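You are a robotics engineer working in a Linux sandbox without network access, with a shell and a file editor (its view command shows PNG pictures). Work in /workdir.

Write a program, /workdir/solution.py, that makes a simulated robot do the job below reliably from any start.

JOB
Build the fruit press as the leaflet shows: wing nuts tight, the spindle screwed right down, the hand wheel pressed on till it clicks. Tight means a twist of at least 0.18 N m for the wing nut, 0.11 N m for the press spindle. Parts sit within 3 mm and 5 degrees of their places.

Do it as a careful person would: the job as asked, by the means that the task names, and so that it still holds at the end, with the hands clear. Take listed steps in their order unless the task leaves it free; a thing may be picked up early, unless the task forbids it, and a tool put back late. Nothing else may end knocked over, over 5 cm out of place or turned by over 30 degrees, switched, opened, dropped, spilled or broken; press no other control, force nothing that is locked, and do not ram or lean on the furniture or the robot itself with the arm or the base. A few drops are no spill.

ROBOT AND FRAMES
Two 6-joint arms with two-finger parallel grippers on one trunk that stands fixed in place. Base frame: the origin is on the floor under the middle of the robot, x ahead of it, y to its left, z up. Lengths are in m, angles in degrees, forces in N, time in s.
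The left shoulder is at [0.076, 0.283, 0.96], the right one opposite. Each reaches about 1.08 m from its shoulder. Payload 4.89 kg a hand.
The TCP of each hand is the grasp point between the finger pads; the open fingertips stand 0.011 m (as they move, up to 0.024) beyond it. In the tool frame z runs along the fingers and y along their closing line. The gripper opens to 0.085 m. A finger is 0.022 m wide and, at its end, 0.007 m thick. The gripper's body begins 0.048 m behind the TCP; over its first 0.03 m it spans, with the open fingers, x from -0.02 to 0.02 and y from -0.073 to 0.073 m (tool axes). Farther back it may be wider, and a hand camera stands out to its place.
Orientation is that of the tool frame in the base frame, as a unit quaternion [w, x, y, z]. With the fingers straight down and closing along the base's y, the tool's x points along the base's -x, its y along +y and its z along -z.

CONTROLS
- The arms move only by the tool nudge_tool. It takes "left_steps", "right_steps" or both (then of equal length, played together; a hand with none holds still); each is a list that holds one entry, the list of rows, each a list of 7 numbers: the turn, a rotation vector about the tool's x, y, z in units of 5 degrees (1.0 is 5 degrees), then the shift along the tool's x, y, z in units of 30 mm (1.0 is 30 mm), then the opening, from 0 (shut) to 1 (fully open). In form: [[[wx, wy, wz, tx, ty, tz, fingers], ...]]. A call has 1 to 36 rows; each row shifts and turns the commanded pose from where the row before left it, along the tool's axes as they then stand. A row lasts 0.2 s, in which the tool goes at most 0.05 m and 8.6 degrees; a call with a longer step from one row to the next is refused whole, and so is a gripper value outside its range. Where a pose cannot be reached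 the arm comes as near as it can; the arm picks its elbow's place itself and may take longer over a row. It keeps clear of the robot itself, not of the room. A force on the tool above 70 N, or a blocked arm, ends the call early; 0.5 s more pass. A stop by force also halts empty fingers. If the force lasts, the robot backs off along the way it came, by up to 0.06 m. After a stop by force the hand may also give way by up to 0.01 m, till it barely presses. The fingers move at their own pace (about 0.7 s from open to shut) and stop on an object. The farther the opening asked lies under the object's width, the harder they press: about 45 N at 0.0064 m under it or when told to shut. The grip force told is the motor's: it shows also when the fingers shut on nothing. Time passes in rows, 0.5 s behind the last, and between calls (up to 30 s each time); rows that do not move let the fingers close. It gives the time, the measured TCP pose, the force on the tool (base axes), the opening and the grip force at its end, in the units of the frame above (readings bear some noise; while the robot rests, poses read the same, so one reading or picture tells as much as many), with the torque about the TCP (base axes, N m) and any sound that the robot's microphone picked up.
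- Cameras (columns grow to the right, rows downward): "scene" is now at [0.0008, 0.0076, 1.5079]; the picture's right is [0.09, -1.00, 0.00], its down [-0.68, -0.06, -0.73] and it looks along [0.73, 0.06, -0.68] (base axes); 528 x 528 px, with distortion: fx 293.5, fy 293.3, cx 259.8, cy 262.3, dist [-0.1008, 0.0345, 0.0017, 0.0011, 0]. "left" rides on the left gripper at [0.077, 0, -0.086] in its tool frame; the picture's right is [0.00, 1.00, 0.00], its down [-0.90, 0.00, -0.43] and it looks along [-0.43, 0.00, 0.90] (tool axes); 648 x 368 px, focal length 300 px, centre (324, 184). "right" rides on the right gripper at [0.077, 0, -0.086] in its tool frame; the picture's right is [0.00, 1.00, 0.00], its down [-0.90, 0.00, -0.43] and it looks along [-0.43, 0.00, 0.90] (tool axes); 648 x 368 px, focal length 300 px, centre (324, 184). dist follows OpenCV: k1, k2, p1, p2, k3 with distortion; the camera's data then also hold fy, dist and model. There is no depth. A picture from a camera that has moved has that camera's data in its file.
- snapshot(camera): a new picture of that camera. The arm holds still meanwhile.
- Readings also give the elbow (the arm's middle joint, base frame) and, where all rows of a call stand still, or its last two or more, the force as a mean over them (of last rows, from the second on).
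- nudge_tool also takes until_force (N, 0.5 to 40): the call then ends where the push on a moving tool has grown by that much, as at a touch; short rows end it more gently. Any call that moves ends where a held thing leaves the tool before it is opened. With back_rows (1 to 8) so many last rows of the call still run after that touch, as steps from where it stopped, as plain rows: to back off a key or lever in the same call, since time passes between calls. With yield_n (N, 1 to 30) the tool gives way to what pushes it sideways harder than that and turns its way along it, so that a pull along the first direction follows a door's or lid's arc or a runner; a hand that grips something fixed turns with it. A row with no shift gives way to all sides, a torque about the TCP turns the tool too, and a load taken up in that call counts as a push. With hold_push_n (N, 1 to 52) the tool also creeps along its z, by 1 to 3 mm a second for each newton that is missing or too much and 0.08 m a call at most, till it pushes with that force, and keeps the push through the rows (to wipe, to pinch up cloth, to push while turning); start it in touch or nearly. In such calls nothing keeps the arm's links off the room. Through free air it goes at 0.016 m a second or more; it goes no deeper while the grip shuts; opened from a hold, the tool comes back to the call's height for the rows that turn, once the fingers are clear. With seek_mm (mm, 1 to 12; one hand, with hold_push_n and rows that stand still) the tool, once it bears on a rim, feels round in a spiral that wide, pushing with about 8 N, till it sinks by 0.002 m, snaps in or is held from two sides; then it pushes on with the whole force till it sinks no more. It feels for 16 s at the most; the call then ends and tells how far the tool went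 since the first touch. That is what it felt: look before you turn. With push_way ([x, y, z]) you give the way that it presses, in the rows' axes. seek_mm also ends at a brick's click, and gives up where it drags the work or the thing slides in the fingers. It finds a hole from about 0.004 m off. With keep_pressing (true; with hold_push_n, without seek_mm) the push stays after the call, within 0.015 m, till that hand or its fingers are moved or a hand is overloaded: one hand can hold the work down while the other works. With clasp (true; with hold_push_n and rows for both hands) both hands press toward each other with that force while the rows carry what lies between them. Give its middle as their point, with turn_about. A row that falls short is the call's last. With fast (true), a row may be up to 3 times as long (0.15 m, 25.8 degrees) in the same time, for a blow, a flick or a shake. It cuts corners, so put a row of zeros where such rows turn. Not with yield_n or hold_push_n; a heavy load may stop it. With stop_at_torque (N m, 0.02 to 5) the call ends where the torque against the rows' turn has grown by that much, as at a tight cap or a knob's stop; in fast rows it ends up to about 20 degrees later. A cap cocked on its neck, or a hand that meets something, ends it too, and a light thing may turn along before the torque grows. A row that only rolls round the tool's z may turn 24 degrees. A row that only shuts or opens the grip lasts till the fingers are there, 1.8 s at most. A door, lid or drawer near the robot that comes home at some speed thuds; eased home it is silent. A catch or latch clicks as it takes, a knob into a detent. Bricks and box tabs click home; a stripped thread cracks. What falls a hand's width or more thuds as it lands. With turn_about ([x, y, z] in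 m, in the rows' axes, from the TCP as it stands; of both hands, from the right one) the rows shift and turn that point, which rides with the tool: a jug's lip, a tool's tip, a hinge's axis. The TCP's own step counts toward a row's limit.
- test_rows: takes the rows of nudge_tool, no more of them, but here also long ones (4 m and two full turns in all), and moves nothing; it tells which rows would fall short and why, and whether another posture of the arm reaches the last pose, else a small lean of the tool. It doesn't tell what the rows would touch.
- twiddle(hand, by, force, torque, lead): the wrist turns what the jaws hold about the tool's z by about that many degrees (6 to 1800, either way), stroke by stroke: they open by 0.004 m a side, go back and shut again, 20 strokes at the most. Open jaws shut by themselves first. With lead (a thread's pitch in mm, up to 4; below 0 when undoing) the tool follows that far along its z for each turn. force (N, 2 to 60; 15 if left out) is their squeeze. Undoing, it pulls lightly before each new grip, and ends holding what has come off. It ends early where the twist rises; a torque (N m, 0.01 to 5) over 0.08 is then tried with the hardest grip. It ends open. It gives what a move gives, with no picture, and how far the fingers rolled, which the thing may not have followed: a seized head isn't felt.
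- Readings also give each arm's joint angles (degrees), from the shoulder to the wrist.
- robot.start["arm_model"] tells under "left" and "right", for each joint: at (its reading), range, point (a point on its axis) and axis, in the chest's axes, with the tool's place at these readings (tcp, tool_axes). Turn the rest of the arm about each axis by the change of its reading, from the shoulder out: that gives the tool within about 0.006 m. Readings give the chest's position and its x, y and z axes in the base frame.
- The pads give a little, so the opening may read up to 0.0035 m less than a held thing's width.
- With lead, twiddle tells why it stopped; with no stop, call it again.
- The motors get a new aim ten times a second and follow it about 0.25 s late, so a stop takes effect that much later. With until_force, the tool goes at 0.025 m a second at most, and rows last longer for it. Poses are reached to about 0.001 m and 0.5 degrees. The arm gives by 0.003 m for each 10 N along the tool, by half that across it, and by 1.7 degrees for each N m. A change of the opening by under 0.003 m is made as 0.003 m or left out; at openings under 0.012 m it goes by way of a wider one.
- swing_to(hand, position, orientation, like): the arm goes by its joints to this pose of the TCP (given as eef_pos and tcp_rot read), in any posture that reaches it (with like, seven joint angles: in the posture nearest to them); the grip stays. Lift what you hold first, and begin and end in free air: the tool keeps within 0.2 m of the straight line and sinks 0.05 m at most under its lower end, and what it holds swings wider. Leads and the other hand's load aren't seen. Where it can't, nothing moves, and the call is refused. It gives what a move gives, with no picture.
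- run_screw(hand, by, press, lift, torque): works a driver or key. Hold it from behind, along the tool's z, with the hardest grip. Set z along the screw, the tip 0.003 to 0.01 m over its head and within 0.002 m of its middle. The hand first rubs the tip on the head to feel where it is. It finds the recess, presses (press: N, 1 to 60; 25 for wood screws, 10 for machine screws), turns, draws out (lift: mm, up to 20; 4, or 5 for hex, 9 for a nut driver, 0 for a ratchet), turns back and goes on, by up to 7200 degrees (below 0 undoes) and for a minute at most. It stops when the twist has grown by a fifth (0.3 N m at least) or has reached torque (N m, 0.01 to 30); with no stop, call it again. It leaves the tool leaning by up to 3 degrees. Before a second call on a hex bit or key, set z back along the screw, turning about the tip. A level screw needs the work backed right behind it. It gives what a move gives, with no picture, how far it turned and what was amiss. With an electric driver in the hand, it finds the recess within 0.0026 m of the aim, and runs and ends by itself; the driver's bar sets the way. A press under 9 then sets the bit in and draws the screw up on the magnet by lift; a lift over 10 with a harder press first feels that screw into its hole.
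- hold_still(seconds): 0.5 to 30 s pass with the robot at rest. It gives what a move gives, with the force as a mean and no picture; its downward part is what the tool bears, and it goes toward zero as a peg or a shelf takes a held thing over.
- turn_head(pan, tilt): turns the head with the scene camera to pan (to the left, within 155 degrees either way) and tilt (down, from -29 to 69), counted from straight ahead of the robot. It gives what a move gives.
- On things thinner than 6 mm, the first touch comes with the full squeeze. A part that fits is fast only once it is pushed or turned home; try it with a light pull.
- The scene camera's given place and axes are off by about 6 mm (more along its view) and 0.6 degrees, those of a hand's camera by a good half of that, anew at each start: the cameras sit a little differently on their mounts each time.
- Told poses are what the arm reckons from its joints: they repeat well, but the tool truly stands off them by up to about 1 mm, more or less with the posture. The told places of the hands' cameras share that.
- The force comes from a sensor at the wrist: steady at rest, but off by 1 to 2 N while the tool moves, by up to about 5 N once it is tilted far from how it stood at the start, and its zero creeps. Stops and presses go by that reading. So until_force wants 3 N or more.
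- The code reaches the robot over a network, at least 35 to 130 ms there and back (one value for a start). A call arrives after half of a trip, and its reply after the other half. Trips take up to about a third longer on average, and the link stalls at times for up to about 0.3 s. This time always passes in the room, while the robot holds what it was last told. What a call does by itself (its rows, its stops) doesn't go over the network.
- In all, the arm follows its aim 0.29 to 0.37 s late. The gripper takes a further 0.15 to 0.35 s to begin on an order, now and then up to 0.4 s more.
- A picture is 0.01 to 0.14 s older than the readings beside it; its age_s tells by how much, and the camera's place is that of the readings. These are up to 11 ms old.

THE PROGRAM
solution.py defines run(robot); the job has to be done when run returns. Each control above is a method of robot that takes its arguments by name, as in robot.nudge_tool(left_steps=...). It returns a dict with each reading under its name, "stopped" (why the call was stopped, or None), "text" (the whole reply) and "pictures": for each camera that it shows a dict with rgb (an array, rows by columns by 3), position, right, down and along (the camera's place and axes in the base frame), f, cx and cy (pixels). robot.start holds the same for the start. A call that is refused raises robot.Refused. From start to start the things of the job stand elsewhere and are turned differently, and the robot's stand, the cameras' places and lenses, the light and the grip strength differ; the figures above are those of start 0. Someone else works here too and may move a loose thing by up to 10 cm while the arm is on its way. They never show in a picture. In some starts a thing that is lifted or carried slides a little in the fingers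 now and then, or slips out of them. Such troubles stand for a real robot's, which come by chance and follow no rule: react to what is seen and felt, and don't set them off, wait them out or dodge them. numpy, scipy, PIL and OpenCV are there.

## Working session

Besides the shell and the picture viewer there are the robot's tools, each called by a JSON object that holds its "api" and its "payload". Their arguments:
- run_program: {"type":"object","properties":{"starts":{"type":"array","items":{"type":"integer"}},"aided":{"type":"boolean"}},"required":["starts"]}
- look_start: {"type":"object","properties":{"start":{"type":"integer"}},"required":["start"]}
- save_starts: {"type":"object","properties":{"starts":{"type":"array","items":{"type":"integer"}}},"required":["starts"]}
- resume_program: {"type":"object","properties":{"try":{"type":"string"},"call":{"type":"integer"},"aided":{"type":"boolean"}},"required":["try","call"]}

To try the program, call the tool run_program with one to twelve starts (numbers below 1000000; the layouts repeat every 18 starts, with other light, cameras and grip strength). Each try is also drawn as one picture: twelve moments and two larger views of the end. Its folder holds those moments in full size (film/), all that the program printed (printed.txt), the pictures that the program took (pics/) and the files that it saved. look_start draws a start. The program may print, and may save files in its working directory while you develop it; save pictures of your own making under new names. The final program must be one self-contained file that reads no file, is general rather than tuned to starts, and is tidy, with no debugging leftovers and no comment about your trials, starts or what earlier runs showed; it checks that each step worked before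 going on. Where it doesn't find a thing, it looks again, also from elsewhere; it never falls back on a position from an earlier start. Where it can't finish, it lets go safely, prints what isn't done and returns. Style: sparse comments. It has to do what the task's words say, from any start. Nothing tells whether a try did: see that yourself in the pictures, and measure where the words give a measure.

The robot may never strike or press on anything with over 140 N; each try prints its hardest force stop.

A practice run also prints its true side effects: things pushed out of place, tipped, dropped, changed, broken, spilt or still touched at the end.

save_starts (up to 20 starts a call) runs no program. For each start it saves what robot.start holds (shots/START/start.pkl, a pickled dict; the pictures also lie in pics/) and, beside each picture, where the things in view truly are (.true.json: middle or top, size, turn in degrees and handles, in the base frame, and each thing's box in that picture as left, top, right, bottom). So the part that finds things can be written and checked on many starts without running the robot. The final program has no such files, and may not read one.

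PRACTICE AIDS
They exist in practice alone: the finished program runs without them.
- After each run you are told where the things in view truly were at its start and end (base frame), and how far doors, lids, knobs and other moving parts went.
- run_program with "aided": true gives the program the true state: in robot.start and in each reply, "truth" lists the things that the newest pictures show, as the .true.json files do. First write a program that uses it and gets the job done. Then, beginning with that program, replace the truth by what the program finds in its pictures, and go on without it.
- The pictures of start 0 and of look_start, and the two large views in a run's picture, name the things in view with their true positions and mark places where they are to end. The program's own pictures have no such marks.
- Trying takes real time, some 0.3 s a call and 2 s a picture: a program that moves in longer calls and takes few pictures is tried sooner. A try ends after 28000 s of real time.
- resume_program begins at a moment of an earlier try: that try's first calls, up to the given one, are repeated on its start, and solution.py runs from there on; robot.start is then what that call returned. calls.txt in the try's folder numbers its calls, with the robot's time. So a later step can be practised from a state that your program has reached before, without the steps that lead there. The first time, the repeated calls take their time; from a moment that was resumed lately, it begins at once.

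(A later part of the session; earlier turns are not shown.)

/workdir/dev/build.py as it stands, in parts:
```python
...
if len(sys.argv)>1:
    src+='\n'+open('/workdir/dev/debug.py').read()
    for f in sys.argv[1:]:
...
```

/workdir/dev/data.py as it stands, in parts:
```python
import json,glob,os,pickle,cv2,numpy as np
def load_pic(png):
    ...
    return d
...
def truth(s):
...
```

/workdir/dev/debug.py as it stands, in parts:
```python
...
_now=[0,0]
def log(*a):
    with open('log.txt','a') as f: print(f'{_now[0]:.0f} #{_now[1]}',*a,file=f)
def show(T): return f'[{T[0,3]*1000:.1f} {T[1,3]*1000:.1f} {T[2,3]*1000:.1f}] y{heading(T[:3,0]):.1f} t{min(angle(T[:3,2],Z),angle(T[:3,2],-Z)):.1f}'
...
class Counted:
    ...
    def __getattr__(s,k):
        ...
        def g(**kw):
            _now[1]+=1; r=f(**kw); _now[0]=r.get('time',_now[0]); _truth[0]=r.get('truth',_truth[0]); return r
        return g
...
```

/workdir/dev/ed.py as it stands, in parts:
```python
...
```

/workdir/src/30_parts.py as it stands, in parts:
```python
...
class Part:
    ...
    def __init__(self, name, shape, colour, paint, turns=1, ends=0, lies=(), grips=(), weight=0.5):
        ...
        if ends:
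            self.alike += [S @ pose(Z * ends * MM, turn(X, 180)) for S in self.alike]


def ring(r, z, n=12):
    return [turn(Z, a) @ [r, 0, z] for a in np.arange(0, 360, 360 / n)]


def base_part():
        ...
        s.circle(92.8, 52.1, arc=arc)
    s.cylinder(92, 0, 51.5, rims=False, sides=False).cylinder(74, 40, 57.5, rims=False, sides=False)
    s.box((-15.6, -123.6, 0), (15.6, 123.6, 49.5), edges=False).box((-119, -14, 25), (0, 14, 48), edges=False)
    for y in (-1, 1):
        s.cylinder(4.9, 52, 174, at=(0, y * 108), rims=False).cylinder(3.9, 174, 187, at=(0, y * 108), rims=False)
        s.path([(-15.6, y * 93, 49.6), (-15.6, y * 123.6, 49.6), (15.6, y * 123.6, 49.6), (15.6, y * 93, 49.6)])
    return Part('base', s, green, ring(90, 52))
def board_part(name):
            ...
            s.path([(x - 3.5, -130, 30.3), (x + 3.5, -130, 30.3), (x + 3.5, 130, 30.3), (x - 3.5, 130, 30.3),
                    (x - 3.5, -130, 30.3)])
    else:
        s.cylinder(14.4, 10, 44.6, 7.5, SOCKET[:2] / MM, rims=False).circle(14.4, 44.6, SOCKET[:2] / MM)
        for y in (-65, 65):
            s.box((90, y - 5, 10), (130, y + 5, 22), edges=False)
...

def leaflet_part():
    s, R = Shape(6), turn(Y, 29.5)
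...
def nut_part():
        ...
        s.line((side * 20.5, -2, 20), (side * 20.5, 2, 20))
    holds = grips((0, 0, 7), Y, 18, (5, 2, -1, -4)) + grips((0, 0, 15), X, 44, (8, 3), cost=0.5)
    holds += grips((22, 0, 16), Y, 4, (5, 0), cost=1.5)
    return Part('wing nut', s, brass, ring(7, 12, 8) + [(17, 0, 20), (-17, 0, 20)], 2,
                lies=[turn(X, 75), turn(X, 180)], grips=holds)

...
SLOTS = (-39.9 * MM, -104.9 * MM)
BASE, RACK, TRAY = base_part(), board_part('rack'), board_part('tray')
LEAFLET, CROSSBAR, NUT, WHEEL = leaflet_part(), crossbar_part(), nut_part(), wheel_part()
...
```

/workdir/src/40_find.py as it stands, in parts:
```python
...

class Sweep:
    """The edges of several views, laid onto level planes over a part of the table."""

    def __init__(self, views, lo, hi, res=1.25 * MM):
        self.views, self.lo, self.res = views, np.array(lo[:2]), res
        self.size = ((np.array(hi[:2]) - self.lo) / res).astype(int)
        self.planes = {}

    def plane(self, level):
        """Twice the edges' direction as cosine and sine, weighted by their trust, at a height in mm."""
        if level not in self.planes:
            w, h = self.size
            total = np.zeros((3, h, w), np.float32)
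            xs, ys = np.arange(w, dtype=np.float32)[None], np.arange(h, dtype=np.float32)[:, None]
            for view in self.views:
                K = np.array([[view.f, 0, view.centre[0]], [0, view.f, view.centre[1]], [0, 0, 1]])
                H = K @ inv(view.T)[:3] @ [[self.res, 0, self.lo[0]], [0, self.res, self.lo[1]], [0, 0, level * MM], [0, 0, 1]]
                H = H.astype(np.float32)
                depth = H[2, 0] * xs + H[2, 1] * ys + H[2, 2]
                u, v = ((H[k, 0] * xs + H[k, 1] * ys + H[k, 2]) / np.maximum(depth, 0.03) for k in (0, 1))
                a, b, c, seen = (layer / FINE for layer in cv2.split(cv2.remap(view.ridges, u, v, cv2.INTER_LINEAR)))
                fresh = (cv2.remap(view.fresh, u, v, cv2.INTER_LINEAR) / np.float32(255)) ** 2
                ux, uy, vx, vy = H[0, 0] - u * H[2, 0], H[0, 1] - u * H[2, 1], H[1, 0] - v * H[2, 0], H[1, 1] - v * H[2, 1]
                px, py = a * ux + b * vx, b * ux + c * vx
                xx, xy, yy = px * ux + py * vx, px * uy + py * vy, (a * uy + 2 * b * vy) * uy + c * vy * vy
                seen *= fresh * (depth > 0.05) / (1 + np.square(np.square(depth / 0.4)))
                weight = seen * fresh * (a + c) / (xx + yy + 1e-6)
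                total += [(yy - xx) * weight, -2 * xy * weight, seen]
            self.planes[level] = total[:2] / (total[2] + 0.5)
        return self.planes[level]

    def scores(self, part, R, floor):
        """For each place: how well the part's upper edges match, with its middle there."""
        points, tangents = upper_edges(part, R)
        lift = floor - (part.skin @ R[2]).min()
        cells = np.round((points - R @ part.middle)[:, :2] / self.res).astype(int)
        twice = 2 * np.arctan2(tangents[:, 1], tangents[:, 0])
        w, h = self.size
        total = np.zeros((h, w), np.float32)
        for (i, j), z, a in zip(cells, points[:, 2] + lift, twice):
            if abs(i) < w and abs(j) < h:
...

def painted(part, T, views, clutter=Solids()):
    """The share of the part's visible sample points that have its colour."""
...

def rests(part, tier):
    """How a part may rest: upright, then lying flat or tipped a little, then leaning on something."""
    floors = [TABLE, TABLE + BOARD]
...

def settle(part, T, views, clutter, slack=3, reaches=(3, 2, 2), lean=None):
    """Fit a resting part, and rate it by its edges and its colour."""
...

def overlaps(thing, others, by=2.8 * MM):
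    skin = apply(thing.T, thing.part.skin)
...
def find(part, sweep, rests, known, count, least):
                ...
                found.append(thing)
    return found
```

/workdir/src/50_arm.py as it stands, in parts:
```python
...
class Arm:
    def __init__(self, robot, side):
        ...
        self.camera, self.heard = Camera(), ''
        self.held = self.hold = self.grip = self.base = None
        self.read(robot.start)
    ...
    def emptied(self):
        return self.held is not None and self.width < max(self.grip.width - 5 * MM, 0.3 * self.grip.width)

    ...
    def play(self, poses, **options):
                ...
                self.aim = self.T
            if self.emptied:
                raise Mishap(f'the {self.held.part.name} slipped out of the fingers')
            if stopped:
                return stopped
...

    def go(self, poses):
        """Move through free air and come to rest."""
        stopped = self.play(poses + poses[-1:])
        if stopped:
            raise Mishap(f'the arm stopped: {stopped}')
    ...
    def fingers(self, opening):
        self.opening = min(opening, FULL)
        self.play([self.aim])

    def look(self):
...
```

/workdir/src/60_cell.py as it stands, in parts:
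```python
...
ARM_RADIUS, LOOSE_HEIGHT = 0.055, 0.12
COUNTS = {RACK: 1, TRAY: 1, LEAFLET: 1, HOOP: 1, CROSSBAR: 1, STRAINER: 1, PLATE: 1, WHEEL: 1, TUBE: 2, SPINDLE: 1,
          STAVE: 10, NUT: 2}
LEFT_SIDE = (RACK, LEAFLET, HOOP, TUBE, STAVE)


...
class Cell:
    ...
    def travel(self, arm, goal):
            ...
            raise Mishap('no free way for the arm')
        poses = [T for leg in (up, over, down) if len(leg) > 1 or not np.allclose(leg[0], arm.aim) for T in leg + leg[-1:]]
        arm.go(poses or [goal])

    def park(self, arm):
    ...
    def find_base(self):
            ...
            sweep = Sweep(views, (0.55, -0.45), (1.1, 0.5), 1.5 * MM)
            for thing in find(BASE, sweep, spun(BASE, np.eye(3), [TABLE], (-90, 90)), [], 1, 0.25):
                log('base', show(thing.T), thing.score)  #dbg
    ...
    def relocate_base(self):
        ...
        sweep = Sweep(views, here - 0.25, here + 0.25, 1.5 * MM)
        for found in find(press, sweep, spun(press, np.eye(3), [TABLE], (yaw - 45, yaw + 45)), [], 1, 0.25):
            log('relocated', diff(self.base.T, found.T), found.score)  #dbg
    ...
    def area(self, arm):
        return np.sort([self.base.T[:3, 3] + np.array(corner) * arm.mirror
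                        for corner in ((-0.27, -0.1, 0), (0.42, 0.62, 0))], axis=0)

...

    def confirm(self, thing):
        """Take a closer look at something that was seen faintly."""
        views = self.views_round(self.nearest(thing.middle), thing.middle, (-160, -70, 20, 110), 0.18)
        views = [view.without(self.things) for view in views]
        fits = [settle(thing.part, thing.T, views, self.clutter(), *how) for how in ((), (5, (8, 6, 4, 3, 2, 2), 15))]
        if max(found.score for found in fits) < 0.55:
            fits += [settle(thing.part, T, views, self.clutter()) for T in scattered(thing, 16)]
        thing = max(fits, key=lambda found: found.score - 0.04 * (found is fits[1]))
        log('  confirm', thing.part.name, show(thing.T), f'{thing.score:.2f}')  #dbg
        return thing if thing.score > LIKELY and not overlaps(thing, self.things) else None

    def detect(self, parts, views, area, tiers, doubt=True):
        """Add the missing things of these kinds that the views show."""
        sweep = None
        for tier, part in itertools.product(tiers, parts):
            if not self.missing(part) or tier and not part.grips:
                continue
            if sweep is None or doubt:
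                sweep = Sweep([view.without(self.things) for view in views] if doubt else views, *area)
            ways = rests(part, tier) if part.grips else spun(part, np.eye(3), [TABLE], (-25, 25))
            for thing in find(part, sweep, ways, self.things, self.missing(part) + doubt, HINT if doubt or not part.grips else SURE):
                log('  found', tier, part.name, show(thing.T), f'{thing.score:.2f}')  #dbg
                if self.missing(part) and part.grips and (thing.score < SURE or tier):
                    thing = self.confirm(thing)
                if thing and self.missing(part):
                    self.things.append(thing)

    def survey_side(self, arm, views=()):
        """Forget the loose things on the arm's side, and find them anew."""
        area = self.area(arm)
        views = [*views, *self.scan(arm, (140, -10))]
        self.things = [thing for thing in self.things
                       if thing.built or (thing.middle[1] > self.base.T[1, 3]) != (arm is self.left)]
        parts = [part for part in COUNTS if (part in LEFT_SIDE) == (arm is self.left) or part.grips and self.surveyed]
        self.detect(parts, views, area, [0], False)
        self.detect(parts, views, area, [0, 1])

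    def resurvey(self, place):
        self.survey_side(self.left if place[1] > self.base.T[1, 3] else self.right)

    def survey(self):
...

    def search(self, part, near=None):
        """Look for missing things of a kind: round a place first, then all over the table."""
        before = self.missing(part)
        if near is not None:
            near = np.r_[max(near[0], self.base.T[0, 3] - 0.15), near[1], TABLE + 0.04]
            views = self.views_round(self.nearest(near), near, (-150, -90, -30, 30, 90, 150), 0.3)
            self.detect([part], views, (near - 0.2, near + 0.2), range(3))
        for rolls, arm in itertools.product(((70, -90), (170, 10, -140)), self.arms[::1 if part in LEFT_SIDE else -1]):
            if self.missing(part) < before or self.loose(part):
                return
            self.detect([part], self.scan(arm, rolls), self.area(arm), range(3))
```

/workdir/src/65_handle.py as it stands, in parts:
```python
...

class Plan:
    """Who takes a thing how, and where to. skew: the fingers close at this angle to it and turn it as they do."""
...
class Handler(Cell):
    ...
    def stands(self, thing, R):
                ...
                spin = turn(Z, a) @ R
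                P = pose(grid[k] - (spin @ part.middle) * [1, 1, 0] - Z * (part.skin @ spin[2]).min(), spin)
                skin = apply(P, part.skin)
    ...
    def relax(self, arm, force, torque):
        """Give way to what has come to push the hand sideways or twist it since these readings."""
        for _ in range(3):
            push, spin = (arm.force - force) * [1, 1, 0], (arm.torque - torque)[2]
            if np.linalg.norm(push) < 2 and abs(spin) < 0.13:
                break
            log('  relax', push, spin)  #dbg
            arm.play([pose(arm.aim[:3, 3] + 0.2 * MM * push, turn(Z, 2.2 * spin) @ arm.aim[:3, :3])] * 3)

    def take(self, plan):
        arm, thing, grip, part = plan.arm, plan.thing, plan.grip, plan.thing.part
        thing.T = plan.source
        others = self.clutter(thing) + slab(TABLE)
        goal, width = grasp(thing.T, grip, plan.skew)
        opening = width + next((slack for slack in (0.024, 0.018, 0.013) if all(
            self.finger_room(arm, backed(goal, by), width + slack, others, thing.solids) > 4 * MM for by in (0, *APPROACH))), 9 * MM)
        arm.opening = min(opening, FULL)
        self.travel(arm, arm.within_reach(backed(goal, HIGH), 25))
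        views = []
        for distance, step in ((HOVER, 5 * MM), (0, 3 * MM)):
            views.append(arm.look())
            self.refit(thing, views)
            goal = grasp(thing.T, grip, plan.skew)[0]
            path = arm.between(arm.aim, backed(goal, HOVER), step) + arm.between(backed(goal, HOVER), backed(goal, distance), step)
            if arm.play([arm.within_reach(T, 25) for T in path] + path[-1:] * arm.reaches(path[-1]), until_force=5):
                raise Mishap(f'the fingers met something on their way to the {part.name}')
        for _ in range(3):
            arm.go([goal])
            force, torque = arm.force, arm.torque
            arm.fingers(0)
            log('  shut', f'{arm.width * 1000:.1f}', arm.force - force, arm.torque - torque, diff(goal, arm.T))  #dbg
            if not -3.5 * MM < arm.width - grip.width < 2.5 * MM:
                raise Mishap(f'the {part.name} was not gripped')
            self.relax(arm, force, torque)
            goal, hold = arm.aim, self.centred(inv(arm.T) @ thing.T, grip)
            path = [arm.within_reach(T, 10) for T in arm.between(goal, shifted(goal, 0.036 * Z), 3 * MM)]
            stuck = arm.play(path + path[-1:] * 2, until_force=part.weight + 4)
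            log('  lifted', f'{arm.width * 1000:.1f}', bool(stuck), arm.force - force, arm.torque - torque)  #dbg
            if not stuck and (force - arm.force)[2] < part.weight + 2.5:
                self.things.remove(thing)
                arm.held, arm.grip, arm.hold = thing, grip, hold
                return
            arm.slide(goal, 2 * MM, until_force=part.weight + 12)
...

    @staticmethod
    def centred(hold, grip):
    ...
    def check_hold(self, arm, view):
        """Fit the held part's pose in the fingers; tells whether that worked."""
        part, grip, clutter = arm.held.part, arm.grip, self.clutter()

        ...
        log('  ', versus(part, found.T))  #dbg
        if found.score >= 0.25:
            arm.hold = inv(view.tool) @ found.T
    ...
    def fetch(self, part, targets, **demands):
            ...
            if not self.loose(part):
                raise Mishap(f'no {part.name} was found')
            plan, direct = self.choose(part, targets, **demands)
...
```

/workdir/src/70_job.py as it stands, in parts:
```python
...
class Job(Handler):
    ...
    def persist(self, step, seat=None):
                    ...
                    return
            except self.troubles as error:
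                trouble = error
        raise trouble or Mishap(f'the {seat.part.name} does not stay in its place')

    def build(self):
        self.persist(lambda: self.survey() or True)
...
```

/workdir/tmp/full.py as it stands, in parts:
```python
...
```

```bash
cd /workdir; cp -r src tmp/src_022; cat > tmp/e1.py <<'E'
exec(open('/workdir/dev/ed.py').read())
# ---- parts
sub('30_parts.py',"""    s.cylinder(92, 0, 51.5, rims=False, sides=False).cylinder(74, 40, 57.5, rims=False, sides=False)
    s.box((-15.6, -123.6, 0), (15.6, 123.6, 49.5), edges=False).box((-119, -14, 25), (0, 14, 48), edges=False)
""","""    s.cylinder(92, 29, 38, rims=False, sides=False)
    s.cylinder(92, 38, 51.5, bore=88.5, rims=False, sides=False).cylinder(74, 38, 57.5, bore=53, rims=False, sides=False)
    s.box((-119, -14, 27), (-88, 14, 48), edges=False)
    for foot in ((0, -107), (0, 107), *itertools.product((-65, 65), (-46, 46))):
        s.cylinder(10, 0, 29, at=foot, rims=False, sides=False)
""")
sub('30_parts.py',"""    for y in (-1, 1):
        s.cylinder(4.9,""","""    for y in (-1, 1):
        s.box((-15.6, y * 88, 29), (15.6, y * 123.6, 49.5), edges=False)
        s.cylinder(4.9,""")
sub('30_parts.py',"""def leaflet_part():""","""def table_part():
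    s = Shape(12).box((-350, -600, -30), (350, 600, -10), edges=False)
    return Part('table', s.path([(50, -600, 0), (-350, -600, 0), (-350, 600, 0), (50, 600, 0)]), None, [])


def leaflet_part():""")
sub('30_parts.py',"BASE, RACK, TRAY = base_part(), board_part('rack'), board_part('tray')","TABLETOP, BASE, RACK, TRAY = table_part(), base_part(), board_part('rack'), board_part('tray')")
sub('30_parts.py',"lies=[turn(X, 75), turn(X, 180)], grips=holds)","lies=[turn(X, 90) @ turn(Z, 17), turn(X, 90) @ turn(Z, -17), turn(X, 180), turn(Y, 48)], grips=holds)")
sub('30_parts.py',"(5, 2, -1, -4))","(5, 2, -1))")
sub('30_parts.py',"""            self.alike += [S @ pose(Z * ends * MM, turn(X, 180)) for S in self.alike]
""","""            self.alike += [S @ pose(Z * ends * MM, turn(X, 180)) for S in self.alike]

    def foot(self, R):
        \"\"\"How far the part, turned by R, reaches below its origin.\"\"\"
        return -(self.skin @ R[2]).min() if self.grips else 0
""")
# ---- finder
between('40_find.py','class Sweep:','def painted(','''class Sweep:
    """The edges of several views, laid onto level planes over a part of the table."""

    def __init__(self, views, lo, hi, res=1.25 * MM):
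        self.views, self.lo, self.res = views, np.array(lo[:2]), res
        self.size = ((np.array(hi[:2]) - self.lo) / res / 2).astype(int) * 2
        self.planes = {}

    def plane(self, height):
        """Twice the edges' direction as cosine and sine, weighted by their trust."""
        w, h = self.size
        total = np.zeros((3, h, w), np.float32)
        xs, ys = np.arange(w, dtype=np.float32)[None], np.arange(h, dtype=np.float32)[:, None]
        for view in self.views:
            K = np.array([[view.f, 0, view.centre[0]], [0, view.f, view.centre[1]], [0, 0, 1]])
            H = K @ inv(view.T)[:3] @ [[self.res, 0, self.lo[0]], [0, self.res, self.lo[1]], [0, 0, height], [0, 0, 1]]
            H = H.astype(np.float32)
            depth = H[2, 0] * xs + H[2, 1] * ys + H[2, 2]
            u, v = ((H[k, 0] * xs + H[k, 1] * ys + H[k, 2]) / np.maximum(depth, 0.03) for k in (0, 1))
            a, b, c, seen = (layer / FINE for layer in cv2.split(cv2.remap(view.ridges, u, v, cv2.INTER_LINEAR)))
            fresh = (cv2.remap(view.fresh, u, v, cv2.INTER_LINEAR) / np.float32(255)) ** 2
            ux, uy, vx, vy = H[0, 0] - u * H[2, 0], H[0, 1] - u * H[2, 1], H[1, 0] - v * H[2, 0], H[1, 1] - v * H[2, 1]
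            px, py = a * ux + b * vx, b * ux + c * vx
            xx, xy, yy = px * ux + py * vx, px * uy + py * vy, (a * uy + 2 * b * vy) * uy + c * vy * vy
            seen *= fresh * (depth > 0.05) / (1 + np.square(np.square(depth / 0.4)))
            weight = seen * fresh * (a + c) / (np.maximum(xx + yy, cv2.magnitude(yy - xx, 2 * xy)) + 1e-6)
            total += [(yy - xx) * weight, -2 * xy * weight, seen]
        return total[:2] / (total[2] + 0.5)

    def scores(self, points, tangents, grain):
        """For each place on a grid that is so many times coarser: how well edge points round it match."""
        w, h = self.size // grain
        total = np.zeros((h, w), np.float32)
        cells = np.round(points[:, :2] / self.res / grain).astype(int).tolist()
        levels = np.round(points[:, 2] / self.res / grain / 2).astype(int).tolist()
        twice = 2 * np.arctan2(tangents[:, 1], tangents[:, 0])
        for (i, j), level, *ks in zip(cells, levels, np.cos(twice).tolist(), np.sin(twice).tolist()):
            if abs(i) < w and abs(j) < h:
                if level not in self.planes:
                    self.planes[level] = [cv2.pyrDown(plane) if grain > 1 else plane
                                          for plane in self.plane(level * self.res * grain * 2)]
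                to = total[max(0, -j):h - max(0, j), max(0, -i):w - max(0, i)]
                for plane, k in zip(self.planes[level], ks):
                    cv2.scaleAdd(plane[max(0, j):h + min(0, j), max(0, i):w + min(0, i)], k / len(cells), to, to)
        return total

    def peaks(self, part, ways, floors, span=None):
        """The best matching poses among those that rest in one of the ways on one of the floors."""
        grain = 1 + (len(ways) > 5)
        best = np.full(self.size[::-1] // grain, -1, np.float32)
        which, poses, self.planes = np.zeros(best.shape, np.int32), [], {}
        for R in ways:
            points, tangents = upper_edges(part, R)
            for yaw, floor in itertools.product(yaws(part, R, span, (1 + 2 * grain) * MM), floors):
                T = pose((floor + part.foot(R)) * Z - turn(Z, yaw) @ R @ part.middle * [1, 1, 0], turn(Z, yaw) @ R)
                score = self.scores(apply(T, points), tangents @ T[:3, :3].T, grain)
                np.putmask(which, score > best, len(poses))
                best = cv2.max(best, score)
                poses.append(T)
        js, is_ = np.nonzero(best == cv2.dilate(best, np.ones((9 - 2 * grain,) * 2)))
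        for n in np.argsort(-best[js, is_])[:400]:
            xy = self.lo + np.array([is_[n], js[n]]) * self.res * grain
            yield Thing(part, shifted(poses[which[js[n], is_[n]]], [*xy, 0]))


def upper_edges(part, R, most=64):
    """The level edges of a part that show from most sides above it, as points and tangents."""
    rows = part.shape.edges
    rows = rows[np.abs(rows[:, 3:6] @ R[2]) < 0.75]
    eyes = [part.middle + R.T @ eye for eye in np.array(ring(0.13, 0.28, 5))]
    rows = rows[np.mean([~part.shape.solids.hide(eye, rows[:, :3]) for eye in eyes], 0) > 0.7]
    for _, r, heights in part.shape.outlines if abs(R[2, 2]) < 0.75 else ():
        for side in (-r, r):
            sides = [[*(unit(np.cross(Z, R[2])) * side + Z * z), *Z, 0, 0, 0] for z in heights]
            rows = np.vstack([rows, sides])
    rows = rows[np.linspace(0, len(rows) - 1, min(most, len(rows))).astype(int)]
    return rows[:, :3], rows[:, 3:6]


def yaws(part, R, span, step):
    """All directions that a part can face, so that its ends move by about a step from one to the next."""
    level = abs(R[2, 2]) > 0.999
    if level and not part.turns:
        return [0]
    span = span or (0, 360 / part.turns if level else 180 if part.ends and abs(R[2, 2]) < 0.01 else 360)
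    length = np.linalg.norm(((part.skin - part.middle) @ R.T)[:, :2], axis=1).max()
    return np.arange(*span, 30 if not part.turns and abs(R[2, 2]) > 0.95 else np.degrees(step / length))


def rests(part, tier):
    """The ways in which a part may rest: upright, then lying on a flat, then leaning anyhow."""
    if tier < 2:
        return [np.eye(3)] if tier == 0 else list(part.lies) or [turn(X, 180)]
    step = np.degrees(5.5 * MM / part.radius)
    tilts = np.arange(90 if part.ends else 180 if part.lies else 30, step / 2, -step)
    return [turn(X, tilt) @ turn(Z, roll) for tilt in tilts
            for roll in (np.arange(0, 180, 22.5 / np.sin(np.radians(tilt)) ** 0.7) if part is NUT else (0, 90)[:part.turns or 1])]


''')
between('40_find.py','def rests(part, tier):\n    """How a part may rest','def settle(','')
between('40_find.py','def overlaps(','    return found\n','''def possible(thing, others, overlap=2.8 * MM):
    """Whether a thing is over the table and clear of the others."""
    if not thing.part.grips:
        return True
    skin = apply(thing.T, thing.part.skin)
    solids = solids_of(others).near(thing.middle, thing.part.radius)
    tops = [other.solids for other in others if other.part is TABLETOP]
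    return solids.distance(np.vstack([skin, (skin + thing.middle) / 2])).min() > -overlap and \\
        all(top.distance(np.array([[*thing.middle[:2], TABLE - 0.02]])) < 0 for top in tops)


def find(part, sweep, ways, floors, known, count, least, span=None):
    """Up to so many more things of a kind, the best first."""
    clutter, loosely = solids_of(known), len(ways) > 5
    guesses = (guess for guess in sweep.peaks(part, ways, floors, span) if possible(guess, known, (4.5 + 2 * loosely) * MM))
    guesses = [settle(part, guess.T, sweep.views, clutter, *(4, (5, 3, 2, 2), 10) * loosely)
               for guess in itertools.islice(guesses, (14 if part.grips else 1) + 4 * count)]
    found = []
    for thing in sorted(guesses, key=lambda thing: -thing.score):
        if thing.score > 0.6 * least and len(found) < count and possible(thing, known + found, 4.5 * MM):
            clutter = solids_of(known + found)
            loose = settle(part, thing.T, sweep.views, clutter, 4, (7, 5, 3, 2, 2), 12 if part.grips else 1)
            thing = loose if loose.score > max(thing.score + 0.05, least + 0.08) else thing
            if thing.score > least and possible(thing, known + found):
                found.append(thing)
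''')
E
python tmp/e1.py; cat > tmp/d3.py <<'E'
exec(open('/workdir/tmp/d.py').read().split('for run in')[0])
FL=[TABLE,TABLE+BOARD]
def known_at(run,call,drop=()):
    R=recorded(run); k=max(x for x in R if x<=call); return [t for t in R[k].things]
def go(part,V,known,area,tier,n=4):
    t=time.time(); sw=Sweep([v.without(known) for v in V],*area)
    f=find(part,sw,rests(part,tier),FL,known,n,.25); print(part.name,tier,f'{time.time()-t:.0f}s',[f'{np.round(t.middle*1000)} t{angle(t.T[:3,2],Z):.0f} {t.score:.2f}' for t in f]); return f
def fixed(part,V,area,span):
    t=time.time(); f=find(part,Sweep(V,*area),[np.eye(3)],[TABLE],[],1,.2,span); print(part.name,f'{time.time()-t:.0f}s',[(show(t.T),round(t.score,2)) for t in f]); return f
if __name__=='__main__':
    V=scanviews('022_start6','left',283); K=[t for t in known_at('022_start6',334) if t.part is not STAVE or abs(t.T[2,2])>.9]
    B=K[0].T[:3,3]; area=(B+[-.27,-.1,0],B+[.42,.66,0])
    K+=fixed(TABLETOP,V,area,(-3,3))+fixed(LEAFLET,V,area,(-25,25))
    for tier in (1,2): go(STAVE,V,K,area,tier)
    V=scanviews('022_start9','right'); K=known_at('022_start9',110); B=K[0].T[:3,3]; area=(B+[-.27,-.66,0],B+[.42,.1,0])
    K+=fixed(TABLETOP,V,area,(-3,3))
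    for tier in (1,2): go(NUT,V,K,area,tier)
E
python tmp/d3.py
```

```text
table 1s [('[1001.326   116.7166  739.5928] yaw -0.00 tilt 0.08', np.float64(0.53))]
leaflet 1s [('[1084.7205  435.9722  738.9395] yaw 5.65 tilt 0.74', np.float64(0.61))]
stave 1 3s ['[787. 237. 745.] t90 0.67', '[747. 507. 753.] t90 0.36']
stave 2 8s ['[787. 237. 745.] t90 0.67', '[744. 488. 765.] t90 0.31', '[1212.  110.  786.] t28 0.54', '[1194.  116.  796.] t30 0.50']
table 1s [('[1001.9778  120.6875  739.0243] yaw 0.11 tilt 0.08', np.float64(0.47))]
wing nut 1 6s ['[810. -43. 749.] t93 0.41']
wing nut 2 10s ['[810. -43. 749.] t92 0.41']
```

```bash
cd /workdir; cat > tmp/s.py <<'E'
exec(open('/workdir/dev/env.py').read())
H=[]
for run in ('022_start12','022_start6','022_start9'):
    R=recorded(run); last=None
    for k in R:
        m=dict.__getitem__(R,k)
        if m['held']=='stave' and last!='stave': H.append(R[k])
        last=m['held']
def model(t,inset,top):
    s=Shape().box((-5,-16.5,0),(5,16.5,95),edges=False); e=Shape().box((-t,-16.5+inset,top),(t,16.5-inset,95-top)); s.edges=e.edges
    s.solids=e.solids; return s
for t,inset,top in ((5,0,0),(4.9,0,0),(4.9,.2,.2),(4.85,.3,.3),(4.8,.3,.3),(4.8,.5,.5),(4.7,.4,.4)):
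    S=model(t,inset,top); out=[]
    for v in H:
        T=v.tool@v.meta['hold']; f=fit(S,T,[v],(2,.3,3,.3,.3,.5),solids_of(v.things),(8,5,3,2,2),(0,0,.085),v.tool[:3,:3])
        out.append([*((f.T-T)[:3,3]@v.tool[:3,:3]*1000)[[0,2]],f.score])
    out=np.array(out); print(t,inset,top,np.median(out,0).round(2),np.percentile(np.abs(out-np.median(out,0)),80,axis=0).round(2))
E
python tmp/s.py; grep -h -A6 "plan strainer" runs/022_start*/log.txt | grep "shut\|lifted" | cut -c1-40
```

```text
5 0 0 [-0.26  0.63  0.69] [0.61 0.75 0.07]
4.9 0 0 [0.28 0.12 0.67] [0.89 0.94 0.07]
4.9 0.2 0.2 [ 0.51 -0.48  0.68] [0.68 0.68 0.06]
4.85 0.3 0.3 [ 0.89 -1.03  0.68] [0.68 0.69 0.06]
4.8 0.3 0.3 [ 1.15 -1.27  0.66] [0.87 1.07 0.07]
4.8 0.5 0.5 [ 1.16 -1.73  0.68] [0.71 0.75 0.06]
4.7 0.4 0.4 [ 2.08 -2.16  0.63] [1.21 1.44 0.06]
499 #192   shut 3.2 [-0.2 -0.2  0.1] [0.
503 #193   lifted 3.2 False [ 0.3 -0.6 -
225 #86   shut 3.6 [-1.2 -0.1  1. ] [ 0.
228 #87   lifted 0.0 True [-0.5 -0.2 -1.
302 #109   shut 3.5 [-0.6  0.7  0.6] [-0
305 #110   lifted 3.5 False [-0.1  0.3 -
```

```bash
cd /workdir; cat > tmp/e2.py <<'E'
exec(open('/workdir/dev/ed.py').read())
sub('30_parts.py',"""                    (x - 3.5, -130, 30.3)])
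""","""                    (x - 3.5, -130, 30.3)])
            for side in (-3.5, 3.5):
                s.line((x + side, -130, 10), (x + side, 130, 10))
""")
# ---- arm
sub('50_arm.py',"self.held = self.hold = self.grip = self.base = None","self.held = self.hold = self.grip = self.span = self.base = None")
sub('50_arm.py',"self.width < max(self.grip.width - 5 * MM, 0.3 * self.grip.width)","self.width < 1.2 * MM")
sub('50_arm.py',"""            if self.emptied:
                raise Mishap(f'the {self.held.part.name} slipped out of the fingers')
""","""            if self.emptied or self.held and self.width < self.span - 4 * MM:
                self.span = self.width
                raise Mishap(f'the {self.held.part.name} slipped')
""")
sub('50_arm.py',"""        self.opening = min(opening, FULL)
        self.play([self.aim])
""","""        self.opening = min(opening, FULL)
        return self.play([self.aim])
""")
sub('50_arm.py',"""    def go(self, poses):
        \"\"\"Move through free air and come to rest.\"\"\"
        stopped = self.play(poses + poses[-1:])
""","""    def go(self, poses, **options):
        \"\"\"Move through free air and come to rest.\"\"\"
        stopped = self.play(poses + poses[-1:], **options)
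""")
# ---- cell
sub('60_cell.py',"""COUNTS = {RACK: 1, TRAY: 1, LEAFLET: 1, HOOP: 1, CROSSBAR: 1, STRAINER: 1, PLATE: 1, WHEEL: 1, TUBE: 2, SPINDLE: 1,
          STAVE: 10, NUT: 2}
LEFT_SIDE = (RACK, LEAFLET, HOOP, TUBE, STAVE)
""","""COUNTS = {TABLETOP: 1, RACK: 1, TRAY: 1, LEAFLET: 1, HOOP: 1, CROSSBAR: 1, STRAINER: 1, PLATE: 1, WHEEL: 1, TUBE: 2,
          SPINDLE: 1, STAVE: 10, NUT: 2}
LEFT_SIDE = (RACK, LEAFLET, HOOP, TUBE, STAVE)
FLOORS = TABLE + np.array([0, 10, 22, 30]) * MM
""")
sub('60_cell.py',"""        poses = [T for leg in (up, over, down) if len(leg) > 1 or not np.allclose(leg[0], arm.aim) for T in leg + leg[-1:]]
        arm.go(poses or [goal])
""","""        poses = [T for leg in (up, over) if len(leg) > 1 or not np.allclose(leg[0], arm.aim) for T in leg + leg[-1:]]
        if arm.held:
            arm.go(poses or [arm.aim])
            arm.go(down, until_force=7)
        else:
            arm.go(poses + down)
""")
sub('60_cell.py',"find(BASE, sweep, spun(BASE, np.eye(3), [TABLE], (-90, 90)), [], 1, 0.25)","find(BASE, sweep, rests(BASE, 0), [TABLE], [], 1, 0.25, (-90, 90))")
sub('60_cell.py',"find(press, sweep, spun(press, np.eye(3), [TABLE], (yaw - 45, yaw + 45)), [], 1, 0.25)","find(press, sweep, rests(press, 0), [TABLE], [], 1, 0.25, (yaw - 45, yaw + 45))")
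sub('60_cell.py',"(0.42, 0.62, 0))]","(0.42, 0.66, 0))]")
between('60_cell.py','    def confirm(self','    def resurvey(','''    def confirm(self, thing):
        """Take a closer look at something that was seen faintly."""
        part, middle = thing.part, thing.middle
        views = self.views_round(self.nearest(middle), middle, (-160, -70, 20, 110), 0.18)
        views = [view.without(self.things) for view in views]
        if len(views) < 2:
            return None
        tight, loose = (settle(part, thing.T, views, self.clutter(), *how) for how in ((), (5, (8, 6, 4, 3, 2, 2), 15)))
        best = loose if loose.score > tight.score + 0.04 or not possible(tight, self.things) else tight
        best.score *= possible(best, self.things)
        sweep = Sweep(views, middle - part.radius - 0.035, middle + part.radius + 0.035)
        for tier in range(3):
            if best.score < 0.55:
                best = (find(part, sweep, rests(part, tier), FLOORS, self.things, 1, best.score + 0.04) or [best])[0]
        log('  confirm', part.name, show(best.T), f'{best.score:.2f}', versus(part, best.T))  #dbg
        return best if best.score > (LIKELY if abs(best.T[2, 2]) > 0.99 else SURE - 0.04) else None

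    def detect(self, parts, views, area, tiers, doubt=True, floors=None):
        """Add the missing things of these kinds that the views show."""
        for tier, part in itertools.product(tiers, parts):
            if not self.missing(part) or tier and not part.grips:
                continue
            sweep = Sweep([view.without(self.things) for view in views] if doubt else views, *area)
            usual = FLOORS[:1 if not part.grips else 4 if part is CROSSBAR or tier == 1 else 2]
            for thing in find(part, sweep, rests(part, tier), usual if floors is None else floors, self.things,
                              self.missing(part) + doubt, HINT if doubt or not part.grips else SURE,
                              (-4, 4) if part is TABLETOP else None if part.grips else (-25, 25)):
                log('  found', tier, part.name, show(thing.T), f'{thing.score:.2f}')  #dbg
                if self.missing(part) and possible(thing, self.things):
                    thing = self.confirm(thing) if part.grips and (thing.score < SURE or tier) else thing
                    self.things += [thing] if thing else []

    def survey_side(self, arm, views=()):
        """Forget the loose things on the arm's side, and find them anew."""
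        area = self.area(arm)
        arm.opening = FULL
        views = [*views, *self.scan(arm, (140, -10))]
        self.things = [thing for thing in self.things if thing.built or thing.part is TABLETOP
                       or (thing.middle[1] > self.base.T[1, 3]) != (arm is self.left)]
        parts = [part for part in COUNTS
                 if (part in LEFT_SIDE) == (arm is self.left) or part is TABLETOP or part.grips and self.surveyed]
        self.detect(parts, views, area, [0], False)
        self.detect(parts, views, area, range(3))

''')
between('60_cell.py','    def search(self','            self.detect([part], self.scan','''    def search(self, part, near=None):
        """Look for missing things of a kind: round a place, then on the press, then all over the table."""
        before, press = self.missing(part), self.base.T[:3, 3]
        self.left.opening = self.right.opening = FULL
        spots = [(press + 0.08 * Z, 0.11, TABLE + np.arange(0.038, 0.18, 0.012))]
        if near is not None:
            spots.insert(0, (np.r_[max(near[0], press[0] - 0.15), near[1], TABLE + 0.04], 0.2, None))
        for spot, half, floors in spots:
            if self.missing(part) == before:
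                views = self.views_round(self.nearest(spot), spot, (-150, -90, -30, 30, 90, 150), 1.5 * half + 0.03)
                self.detect([part], views, (spot - half, spot + half), range(3), floors=floors)
        for rolls, arm in itertools.product(((70, -90), (170, 10, -140)), self.arms[::1 if part in LEFT_SIDE else -1]):
            if self.missing(part) < before or self.loose(part):
                return
''')
# ---- handling
between('65_handle.py','        for _ in range(3):\n            arm.go([goal])','    @staticmethod','''        for _ in range(3):
            arm.go([goal])
            force, torque = arm.force, arm.torque
            stopped = arm.fingers(0)
            log('  shut', f'{arm.width * 1000:.1f}', arm.force - force, arm.torque - torque, diff(goal, arm.T))  #dbg
            if stopped or not -2.5 * MM < arm.width - grip.width < 2.5 * MM:
                raise Mishap(f'the {part.name} was not gripped')
            self.relax(arm, force, torque)
            goal, span = arm.aim, arm.width
            hold = self.centred(inv(arm.T) @ thing.T, grip)
            aside = shifted(goal, self.way_out(arm, thing, arm.T @ hold))
            path = arm.between(goal, aside, 4 * MM) + arm.between(aside, shifted(aside, 0.036 * Z), 3 * MM)
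            path = [arm.within_reach(T, 10) for T in path]
            stuck = arm.play(path + path[-1:] * 2, until_force=part.weight + 4)
            log('  lifted', f'{arm.width * 1000:.1f}', bool(stuck), arm.force - force, arm.torque - torque)  #dbg
            if arm.width < span - 2 * MM:
                raise Mishap(f'the {part.name} slipped')
            if not stuck and (force - arm.force)[2] < part.weight + 2.5:
                self.things.remove(thing)
                arm.held, arm.grip, arm.hold, arm.span = thing, grip, hold, span
                self.check_hold(arm, arm.look())
                return
            arm.slide(goal, 2 * MM, until_force=part.weight + 12)
            arm.fingers(opening)
        raise Mishap(f'the {part.name} did not come free')

    def way_out(self, arm, thing, P):
        """The shortest level shift that frees a gripped thing from what hangs over it."""
        others, skin = self.clutter(thing), apply(P, thing.part.skin)
        least = min(others.room(skin + 2 * MM * Z, 0.01), 0) - 1.5 * MM
        for length, a in itertools.product(np.arange(0, 0.11, 0.01), range(0, 360, 15)):
            shift = (turn(Z, a) @ X * length + 2 * MM * Z) * (length > 0)
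            steps = [t * shift for t in (0.2, 0.4, 0.6, 0.8)] + [shift + z * Z for z in np.arange(0.008, 0.09, 0.012)]
            if all(others.room(skin + step, 0.01) > least + 6 * MM * (length > 0 and step[2] > 0.009) for step in steps) and \\
                    (not length or all(self.room(arm, shifted(arm.T, step), others, 0.01) > 0 for step in steps)):
                log('  way out', shift) if length else 0  #dbg
                return shift
        return 0 * Z

''')
between('65_handle.py','        part, grip, clutter = arm.held.part, arm.grip, self.clutter()','        if found.score >= 0.25:','''        part, clutter = arm.held.part, self.clutter()
        T, across = view.tool @ arm.hold, view.tool[:3, 1]
        about, down = apply(T, arm.grip.point), unit(np.cross(across, np.cross(across, Z)))

        def attempt(slides, turns, sigma, reaches):
            fits = [fit(part.shape, pose(about + down * mm * MM, turn(across, a)) @ shifted(T, -about), [view], sigma, clutter,
                        reaches, arm.grip.point, np.c_[np.cross(across, down), across, down]) for mm in slides for a in turns]
            return max(fits, key=lambda f: f.support)

        still = attempt([0], [0], (0.7, 0.3, 0.7, 0.3, 0.4, 0.5), (6, 4, 3, 2))
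        slid = attempt((2, 5, 9, 14), [0], (0.3, 0.3, 3, 0.3, 0.3, 0.5), (8, 5, 3, 2, 2))
        found = slid if slid.support > still.support + 0.06 else still
        turned = found  #dbg
        if found.support < 0.66:
            turned = attempt((0, 4, 9), (-6, 6, -14, 14, -25, 25), (2, 0.3, 3, 0.3, 4, 0.5), (10, 7, 4, 3, 2, 2))
            found = turned if turned.support > found.support + 0.14 else found
        log('  hold', f'{found.score:.2f} | {still.support:.2f} {slid.support:.2f} {turned.support:.2f} n{found.count}', diff(arm.hold, inv(view.tool) @ found.T), versus(part, found.T))  #dbg
''')
sub('65_handle.py',"pose(grid[k] - (spin @ part.middle) * [1, 1, 0] - Z * (part.skin @ spin[2]).min(), spin)","pose(grid[k] - (spin @ part.middle) * [1, 1, 0] + Z * part.foot(spin), spin)")
E
python tmp/e2.py; sed -i 's/a.hold=e\[.hold.\]$/a.hold=e["hold"]; a.span=a.width/' dev/debug.py; grep -n "spun\|overlaps" src/*.py; python dev/build.py tmp/full.py
```

```text
1942 lines
```

```bash
cd /workdir; cat > tmp/e3.py <<'E'
exec(open('/workdir/dev/ed.py').read())
between('65_handle.py','        least = min(others.room(skin + 2','        return 0 * Z','''        least = min(others.room(skin + 2 * MM * Z, 0.01), 0)
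        rise = [z * Z for z in np.arange(0.008, 0.09, 0.012)]
        blocked = any(others.room(skin + step, 0.01) < least - 3 * MM for step in rise)
        for length, a in itertools.product(np.arange(0.01, 0.11, 0.01), range(0, 360 * blocked, 15)):
            shift = turn(Z, a) @ X * length + 2 * MM * Z
            if all(others.room(skin + shift + step, 0.01) > 3 * MM for step in rise) and all(
                    self.room(arm, shifted(P, t * shift + 1 * MM * Z) @ hold, others, 0.01) > least - 1 * MM
                    and others.room(skin + t * shift + 1 * MM * Z, 0.01) > least - 1 * MM for t in np.linspace(0.2, 1, 5)):
                log('  way out', shift)  #dbg
                return shift
''')
sub('65_handle.py',"self.room(arm, shifted(P, t * shift + 1 * MM * Z) @ hold, others, 0.01)","self.room(arm, shifted(arm.T, t * shift + 1 * MM * Z), others, 0.01)")
sub('60_cell.py',"""        for tier in range(3):
            if best.score < 0.55:
                best = (find(part, sweep, rests(part, tier), FLOORS, self""","""        foot = thing.T[2, 3] - part.foot(thing.T[:3, :3])
        floors = FLOORS if foot < FLOORS[-1] + 5 * MM else foot + np.array([-6, 0, 6]) * MM
        for tier in range(3):
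            if best.score < 0.55:
                best = (find(part, sweep, rests(part, tier), floors, self""")
sub('65_handle.py',"""class Plan:""","""class Lost(Mishap):
    pass


class Plan:""")
sub('65_handle.py',"raise Mishap(f'no {part.name} was found')","raise Lost(f'no {part.name} was found')")
sub('70_job.py',"""            except self.troubles as error:
                trouble = error
""","""            except self.troubles as error:
                if isinstance(error, Lost):
                    raise
                trouble = error
""")
sub('/workdir/dev/debug.py',"""            _now[1]+=1; r=f(**kw)""","""            if _now[0]>_LIMIT[0] or _LIMIT[1]<0: raise RuntimeError('test limit')
            _now[1]+=1; r=f(**kw)""")
sub('/workdir/dev/debug.py',"""def log(*a):
""","""_LIMIT=[3300,7]
def log(*a):
    if a[0]=='TROUBLE': _LIMIT[1]-=1
""")
E
python tmp/e3.py; python dev/build.py tmp/full.py; cat > tmp/t.py <<'E'
exec(open('/workdir/tmp/d.py').read().split('for run in')[0])
import resource
def log(*a): print(*a)
c=offline('/workdir/runs/022_start6/state_10.pkl',6)
c.things=[t for t in c.things if t.built or t.part is not STAVE]
V=scanviews('022_start6','left',283)
c.views_round=lambda *a,**k:V
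t=time.time(); c.detect([TABLETOP,LEAFLET,STAVE],V,c.area(c.left),range(3)); print(time.time()-t,resource.getrusage(0).ru_maxrss)
st=[t for t in c.loose(STAVE) if abs(t.T[2,2])<.5][0]
seat=c.seats[10]; tg=[c.base.T@P for P in seat.poses(seat.rest)]
t=time.time(); m=c.plan_regrip(st,tg,entry=.02,grips=None); print(pshow(m),time.time()-t)
a=m.arm; a.T=grasp(m.source,m.grip,m.skew)[0]; a.width=m.grip.width; print(c.way_out(a,st,m.source))
E
python tmp/t.py
```

```text
1955 lines
  found 0 table [1001.3278  116.7759  739.7369] yaw -0.00 tilt 0.07 0.52
  found 0 table [1001.4013  535.5923  740.0058] yaw -0.22 tilt 0.28 0.39
  found 0 leaflet [1085.5631  427.1947  739.0917] yaw 5.61 tilt 0.86 0.48
  found 0 leaflet [1083.7195  445.2033  739.2284] yaw 5.73 tilt 0.88 0.47
  found 0 stave [1013.8452  141.8478  740.0976] yaw 1.77 tilt 0.25 0.66
  found 0 stave [1010.7224  355.0872  739.3072] yaw 47.33 tilt 0.14 0.64
4.368707656860352 255472Traceback (most recent call last):
  File "/workdir/tmp/t.py", line 9, in <module>
    st=[t for t in c.loose(STAVE) if abs(t.T[2,2])<.5][0]
       ~~~~~~~~~~~~~~~~~~~~~~~~~~~~~~~~~~~~~~~~~~~~~~~^^^
IndexError: list index out of range
```

```bash
cd /workdir; cat > tmp/t.py <<'E'
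exec(open('/workdir/tmp/d3.py').read().split('if __name__')[0])
def log(*a): print(*a)
c=offline('/workdir/runs/022_start6/state_10.pkl',6)
c.things=[t for t in c.things if t.built or t.part is not STAVE]
V=scanviews('022_start6','left',283)
st=go(STAVE,V,c.things,c.area(c.left),1)[0]; c.things.append(st)
seat=c.seats[10]; tg=[c.base.T@P for P in seat.poses(seat.rest)]
t=time.time(); m=c.plan_regrip(st,tg,entry=.02,grips=None); print(pshow(m),time.time()-t)
a=m.arm; a.T=grasp(m.source,m.grip,m.skew)[0]; a.width=m.grip.width; t=time.time(); print(c.way_out(a,st,m.source),time.time()-t)
E
python tmp/t.py
```

```text
stave 1 3s ['[787. 237. 745.] t90 0.67', '[1212.  733.  766.] t90 0.45', '[1134.  677.  767.] t90 0.36', '[1098.  495.  744.] t89 0.32']
left 7.92 w33 skew 0 [783 253 771] y-76 t20 -> [724 234 771] y-90 t20 20.036388158798218
[0. 0. 0.] 0.0023005008697509766
```

```bash
cd /workdir; cat > tmp/e4.py <<'E'
exec(open('/workdir/dev/ed.py').read())
between('65_handle.py','        least = min(others.room(skin + 2','        return 0 * Z','''        near = others.distances(skin).min(1)
        above, least = Solids(others.rows[near > 6 * MM]), min(near.min(), 0) - 1 * MM

        def rises(shift):
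            return all(above.room(skin + shift + z * Z, 0.01) > 2 * MM for z in np.arange(0.008, 0.09, 0.008))

        for length, a in () if rises(0) else itertools.product(np.arange(0.01, 0.11, 0.01), range(0, 360, 15)):
            shift = turn(Z, a) @ X * length + 2 * MM * Z
            if rises(shift) and all(min(self.room(arm, shifted(arm.T, t * shift), others, 0.01),
                                        others.room(skin + t * shift, 0.01)) > least for t in np.linspace(0.2, 1, 5)):
                log('  way out', shift)  #dbg
                return shift
''')
E
python tmp/e4.py; python tmp/t.py | tail -2; python dev/build.py tmp/full.py; (for i in $(seq 40); do sleep 120; echo "$(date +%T) $(free -m | awk '/Mem/{print $3}') $(top -bn1 | sed -n '8,13p' | awk '{printf "%s:%s ", $12,$9}')"; done > tmp/top.log 2>&1 &)
```

```text
  way out [-0.02   0.     0.002]
[-0.02   0.     0.002] 0.08480429649353027
1957 lines
```

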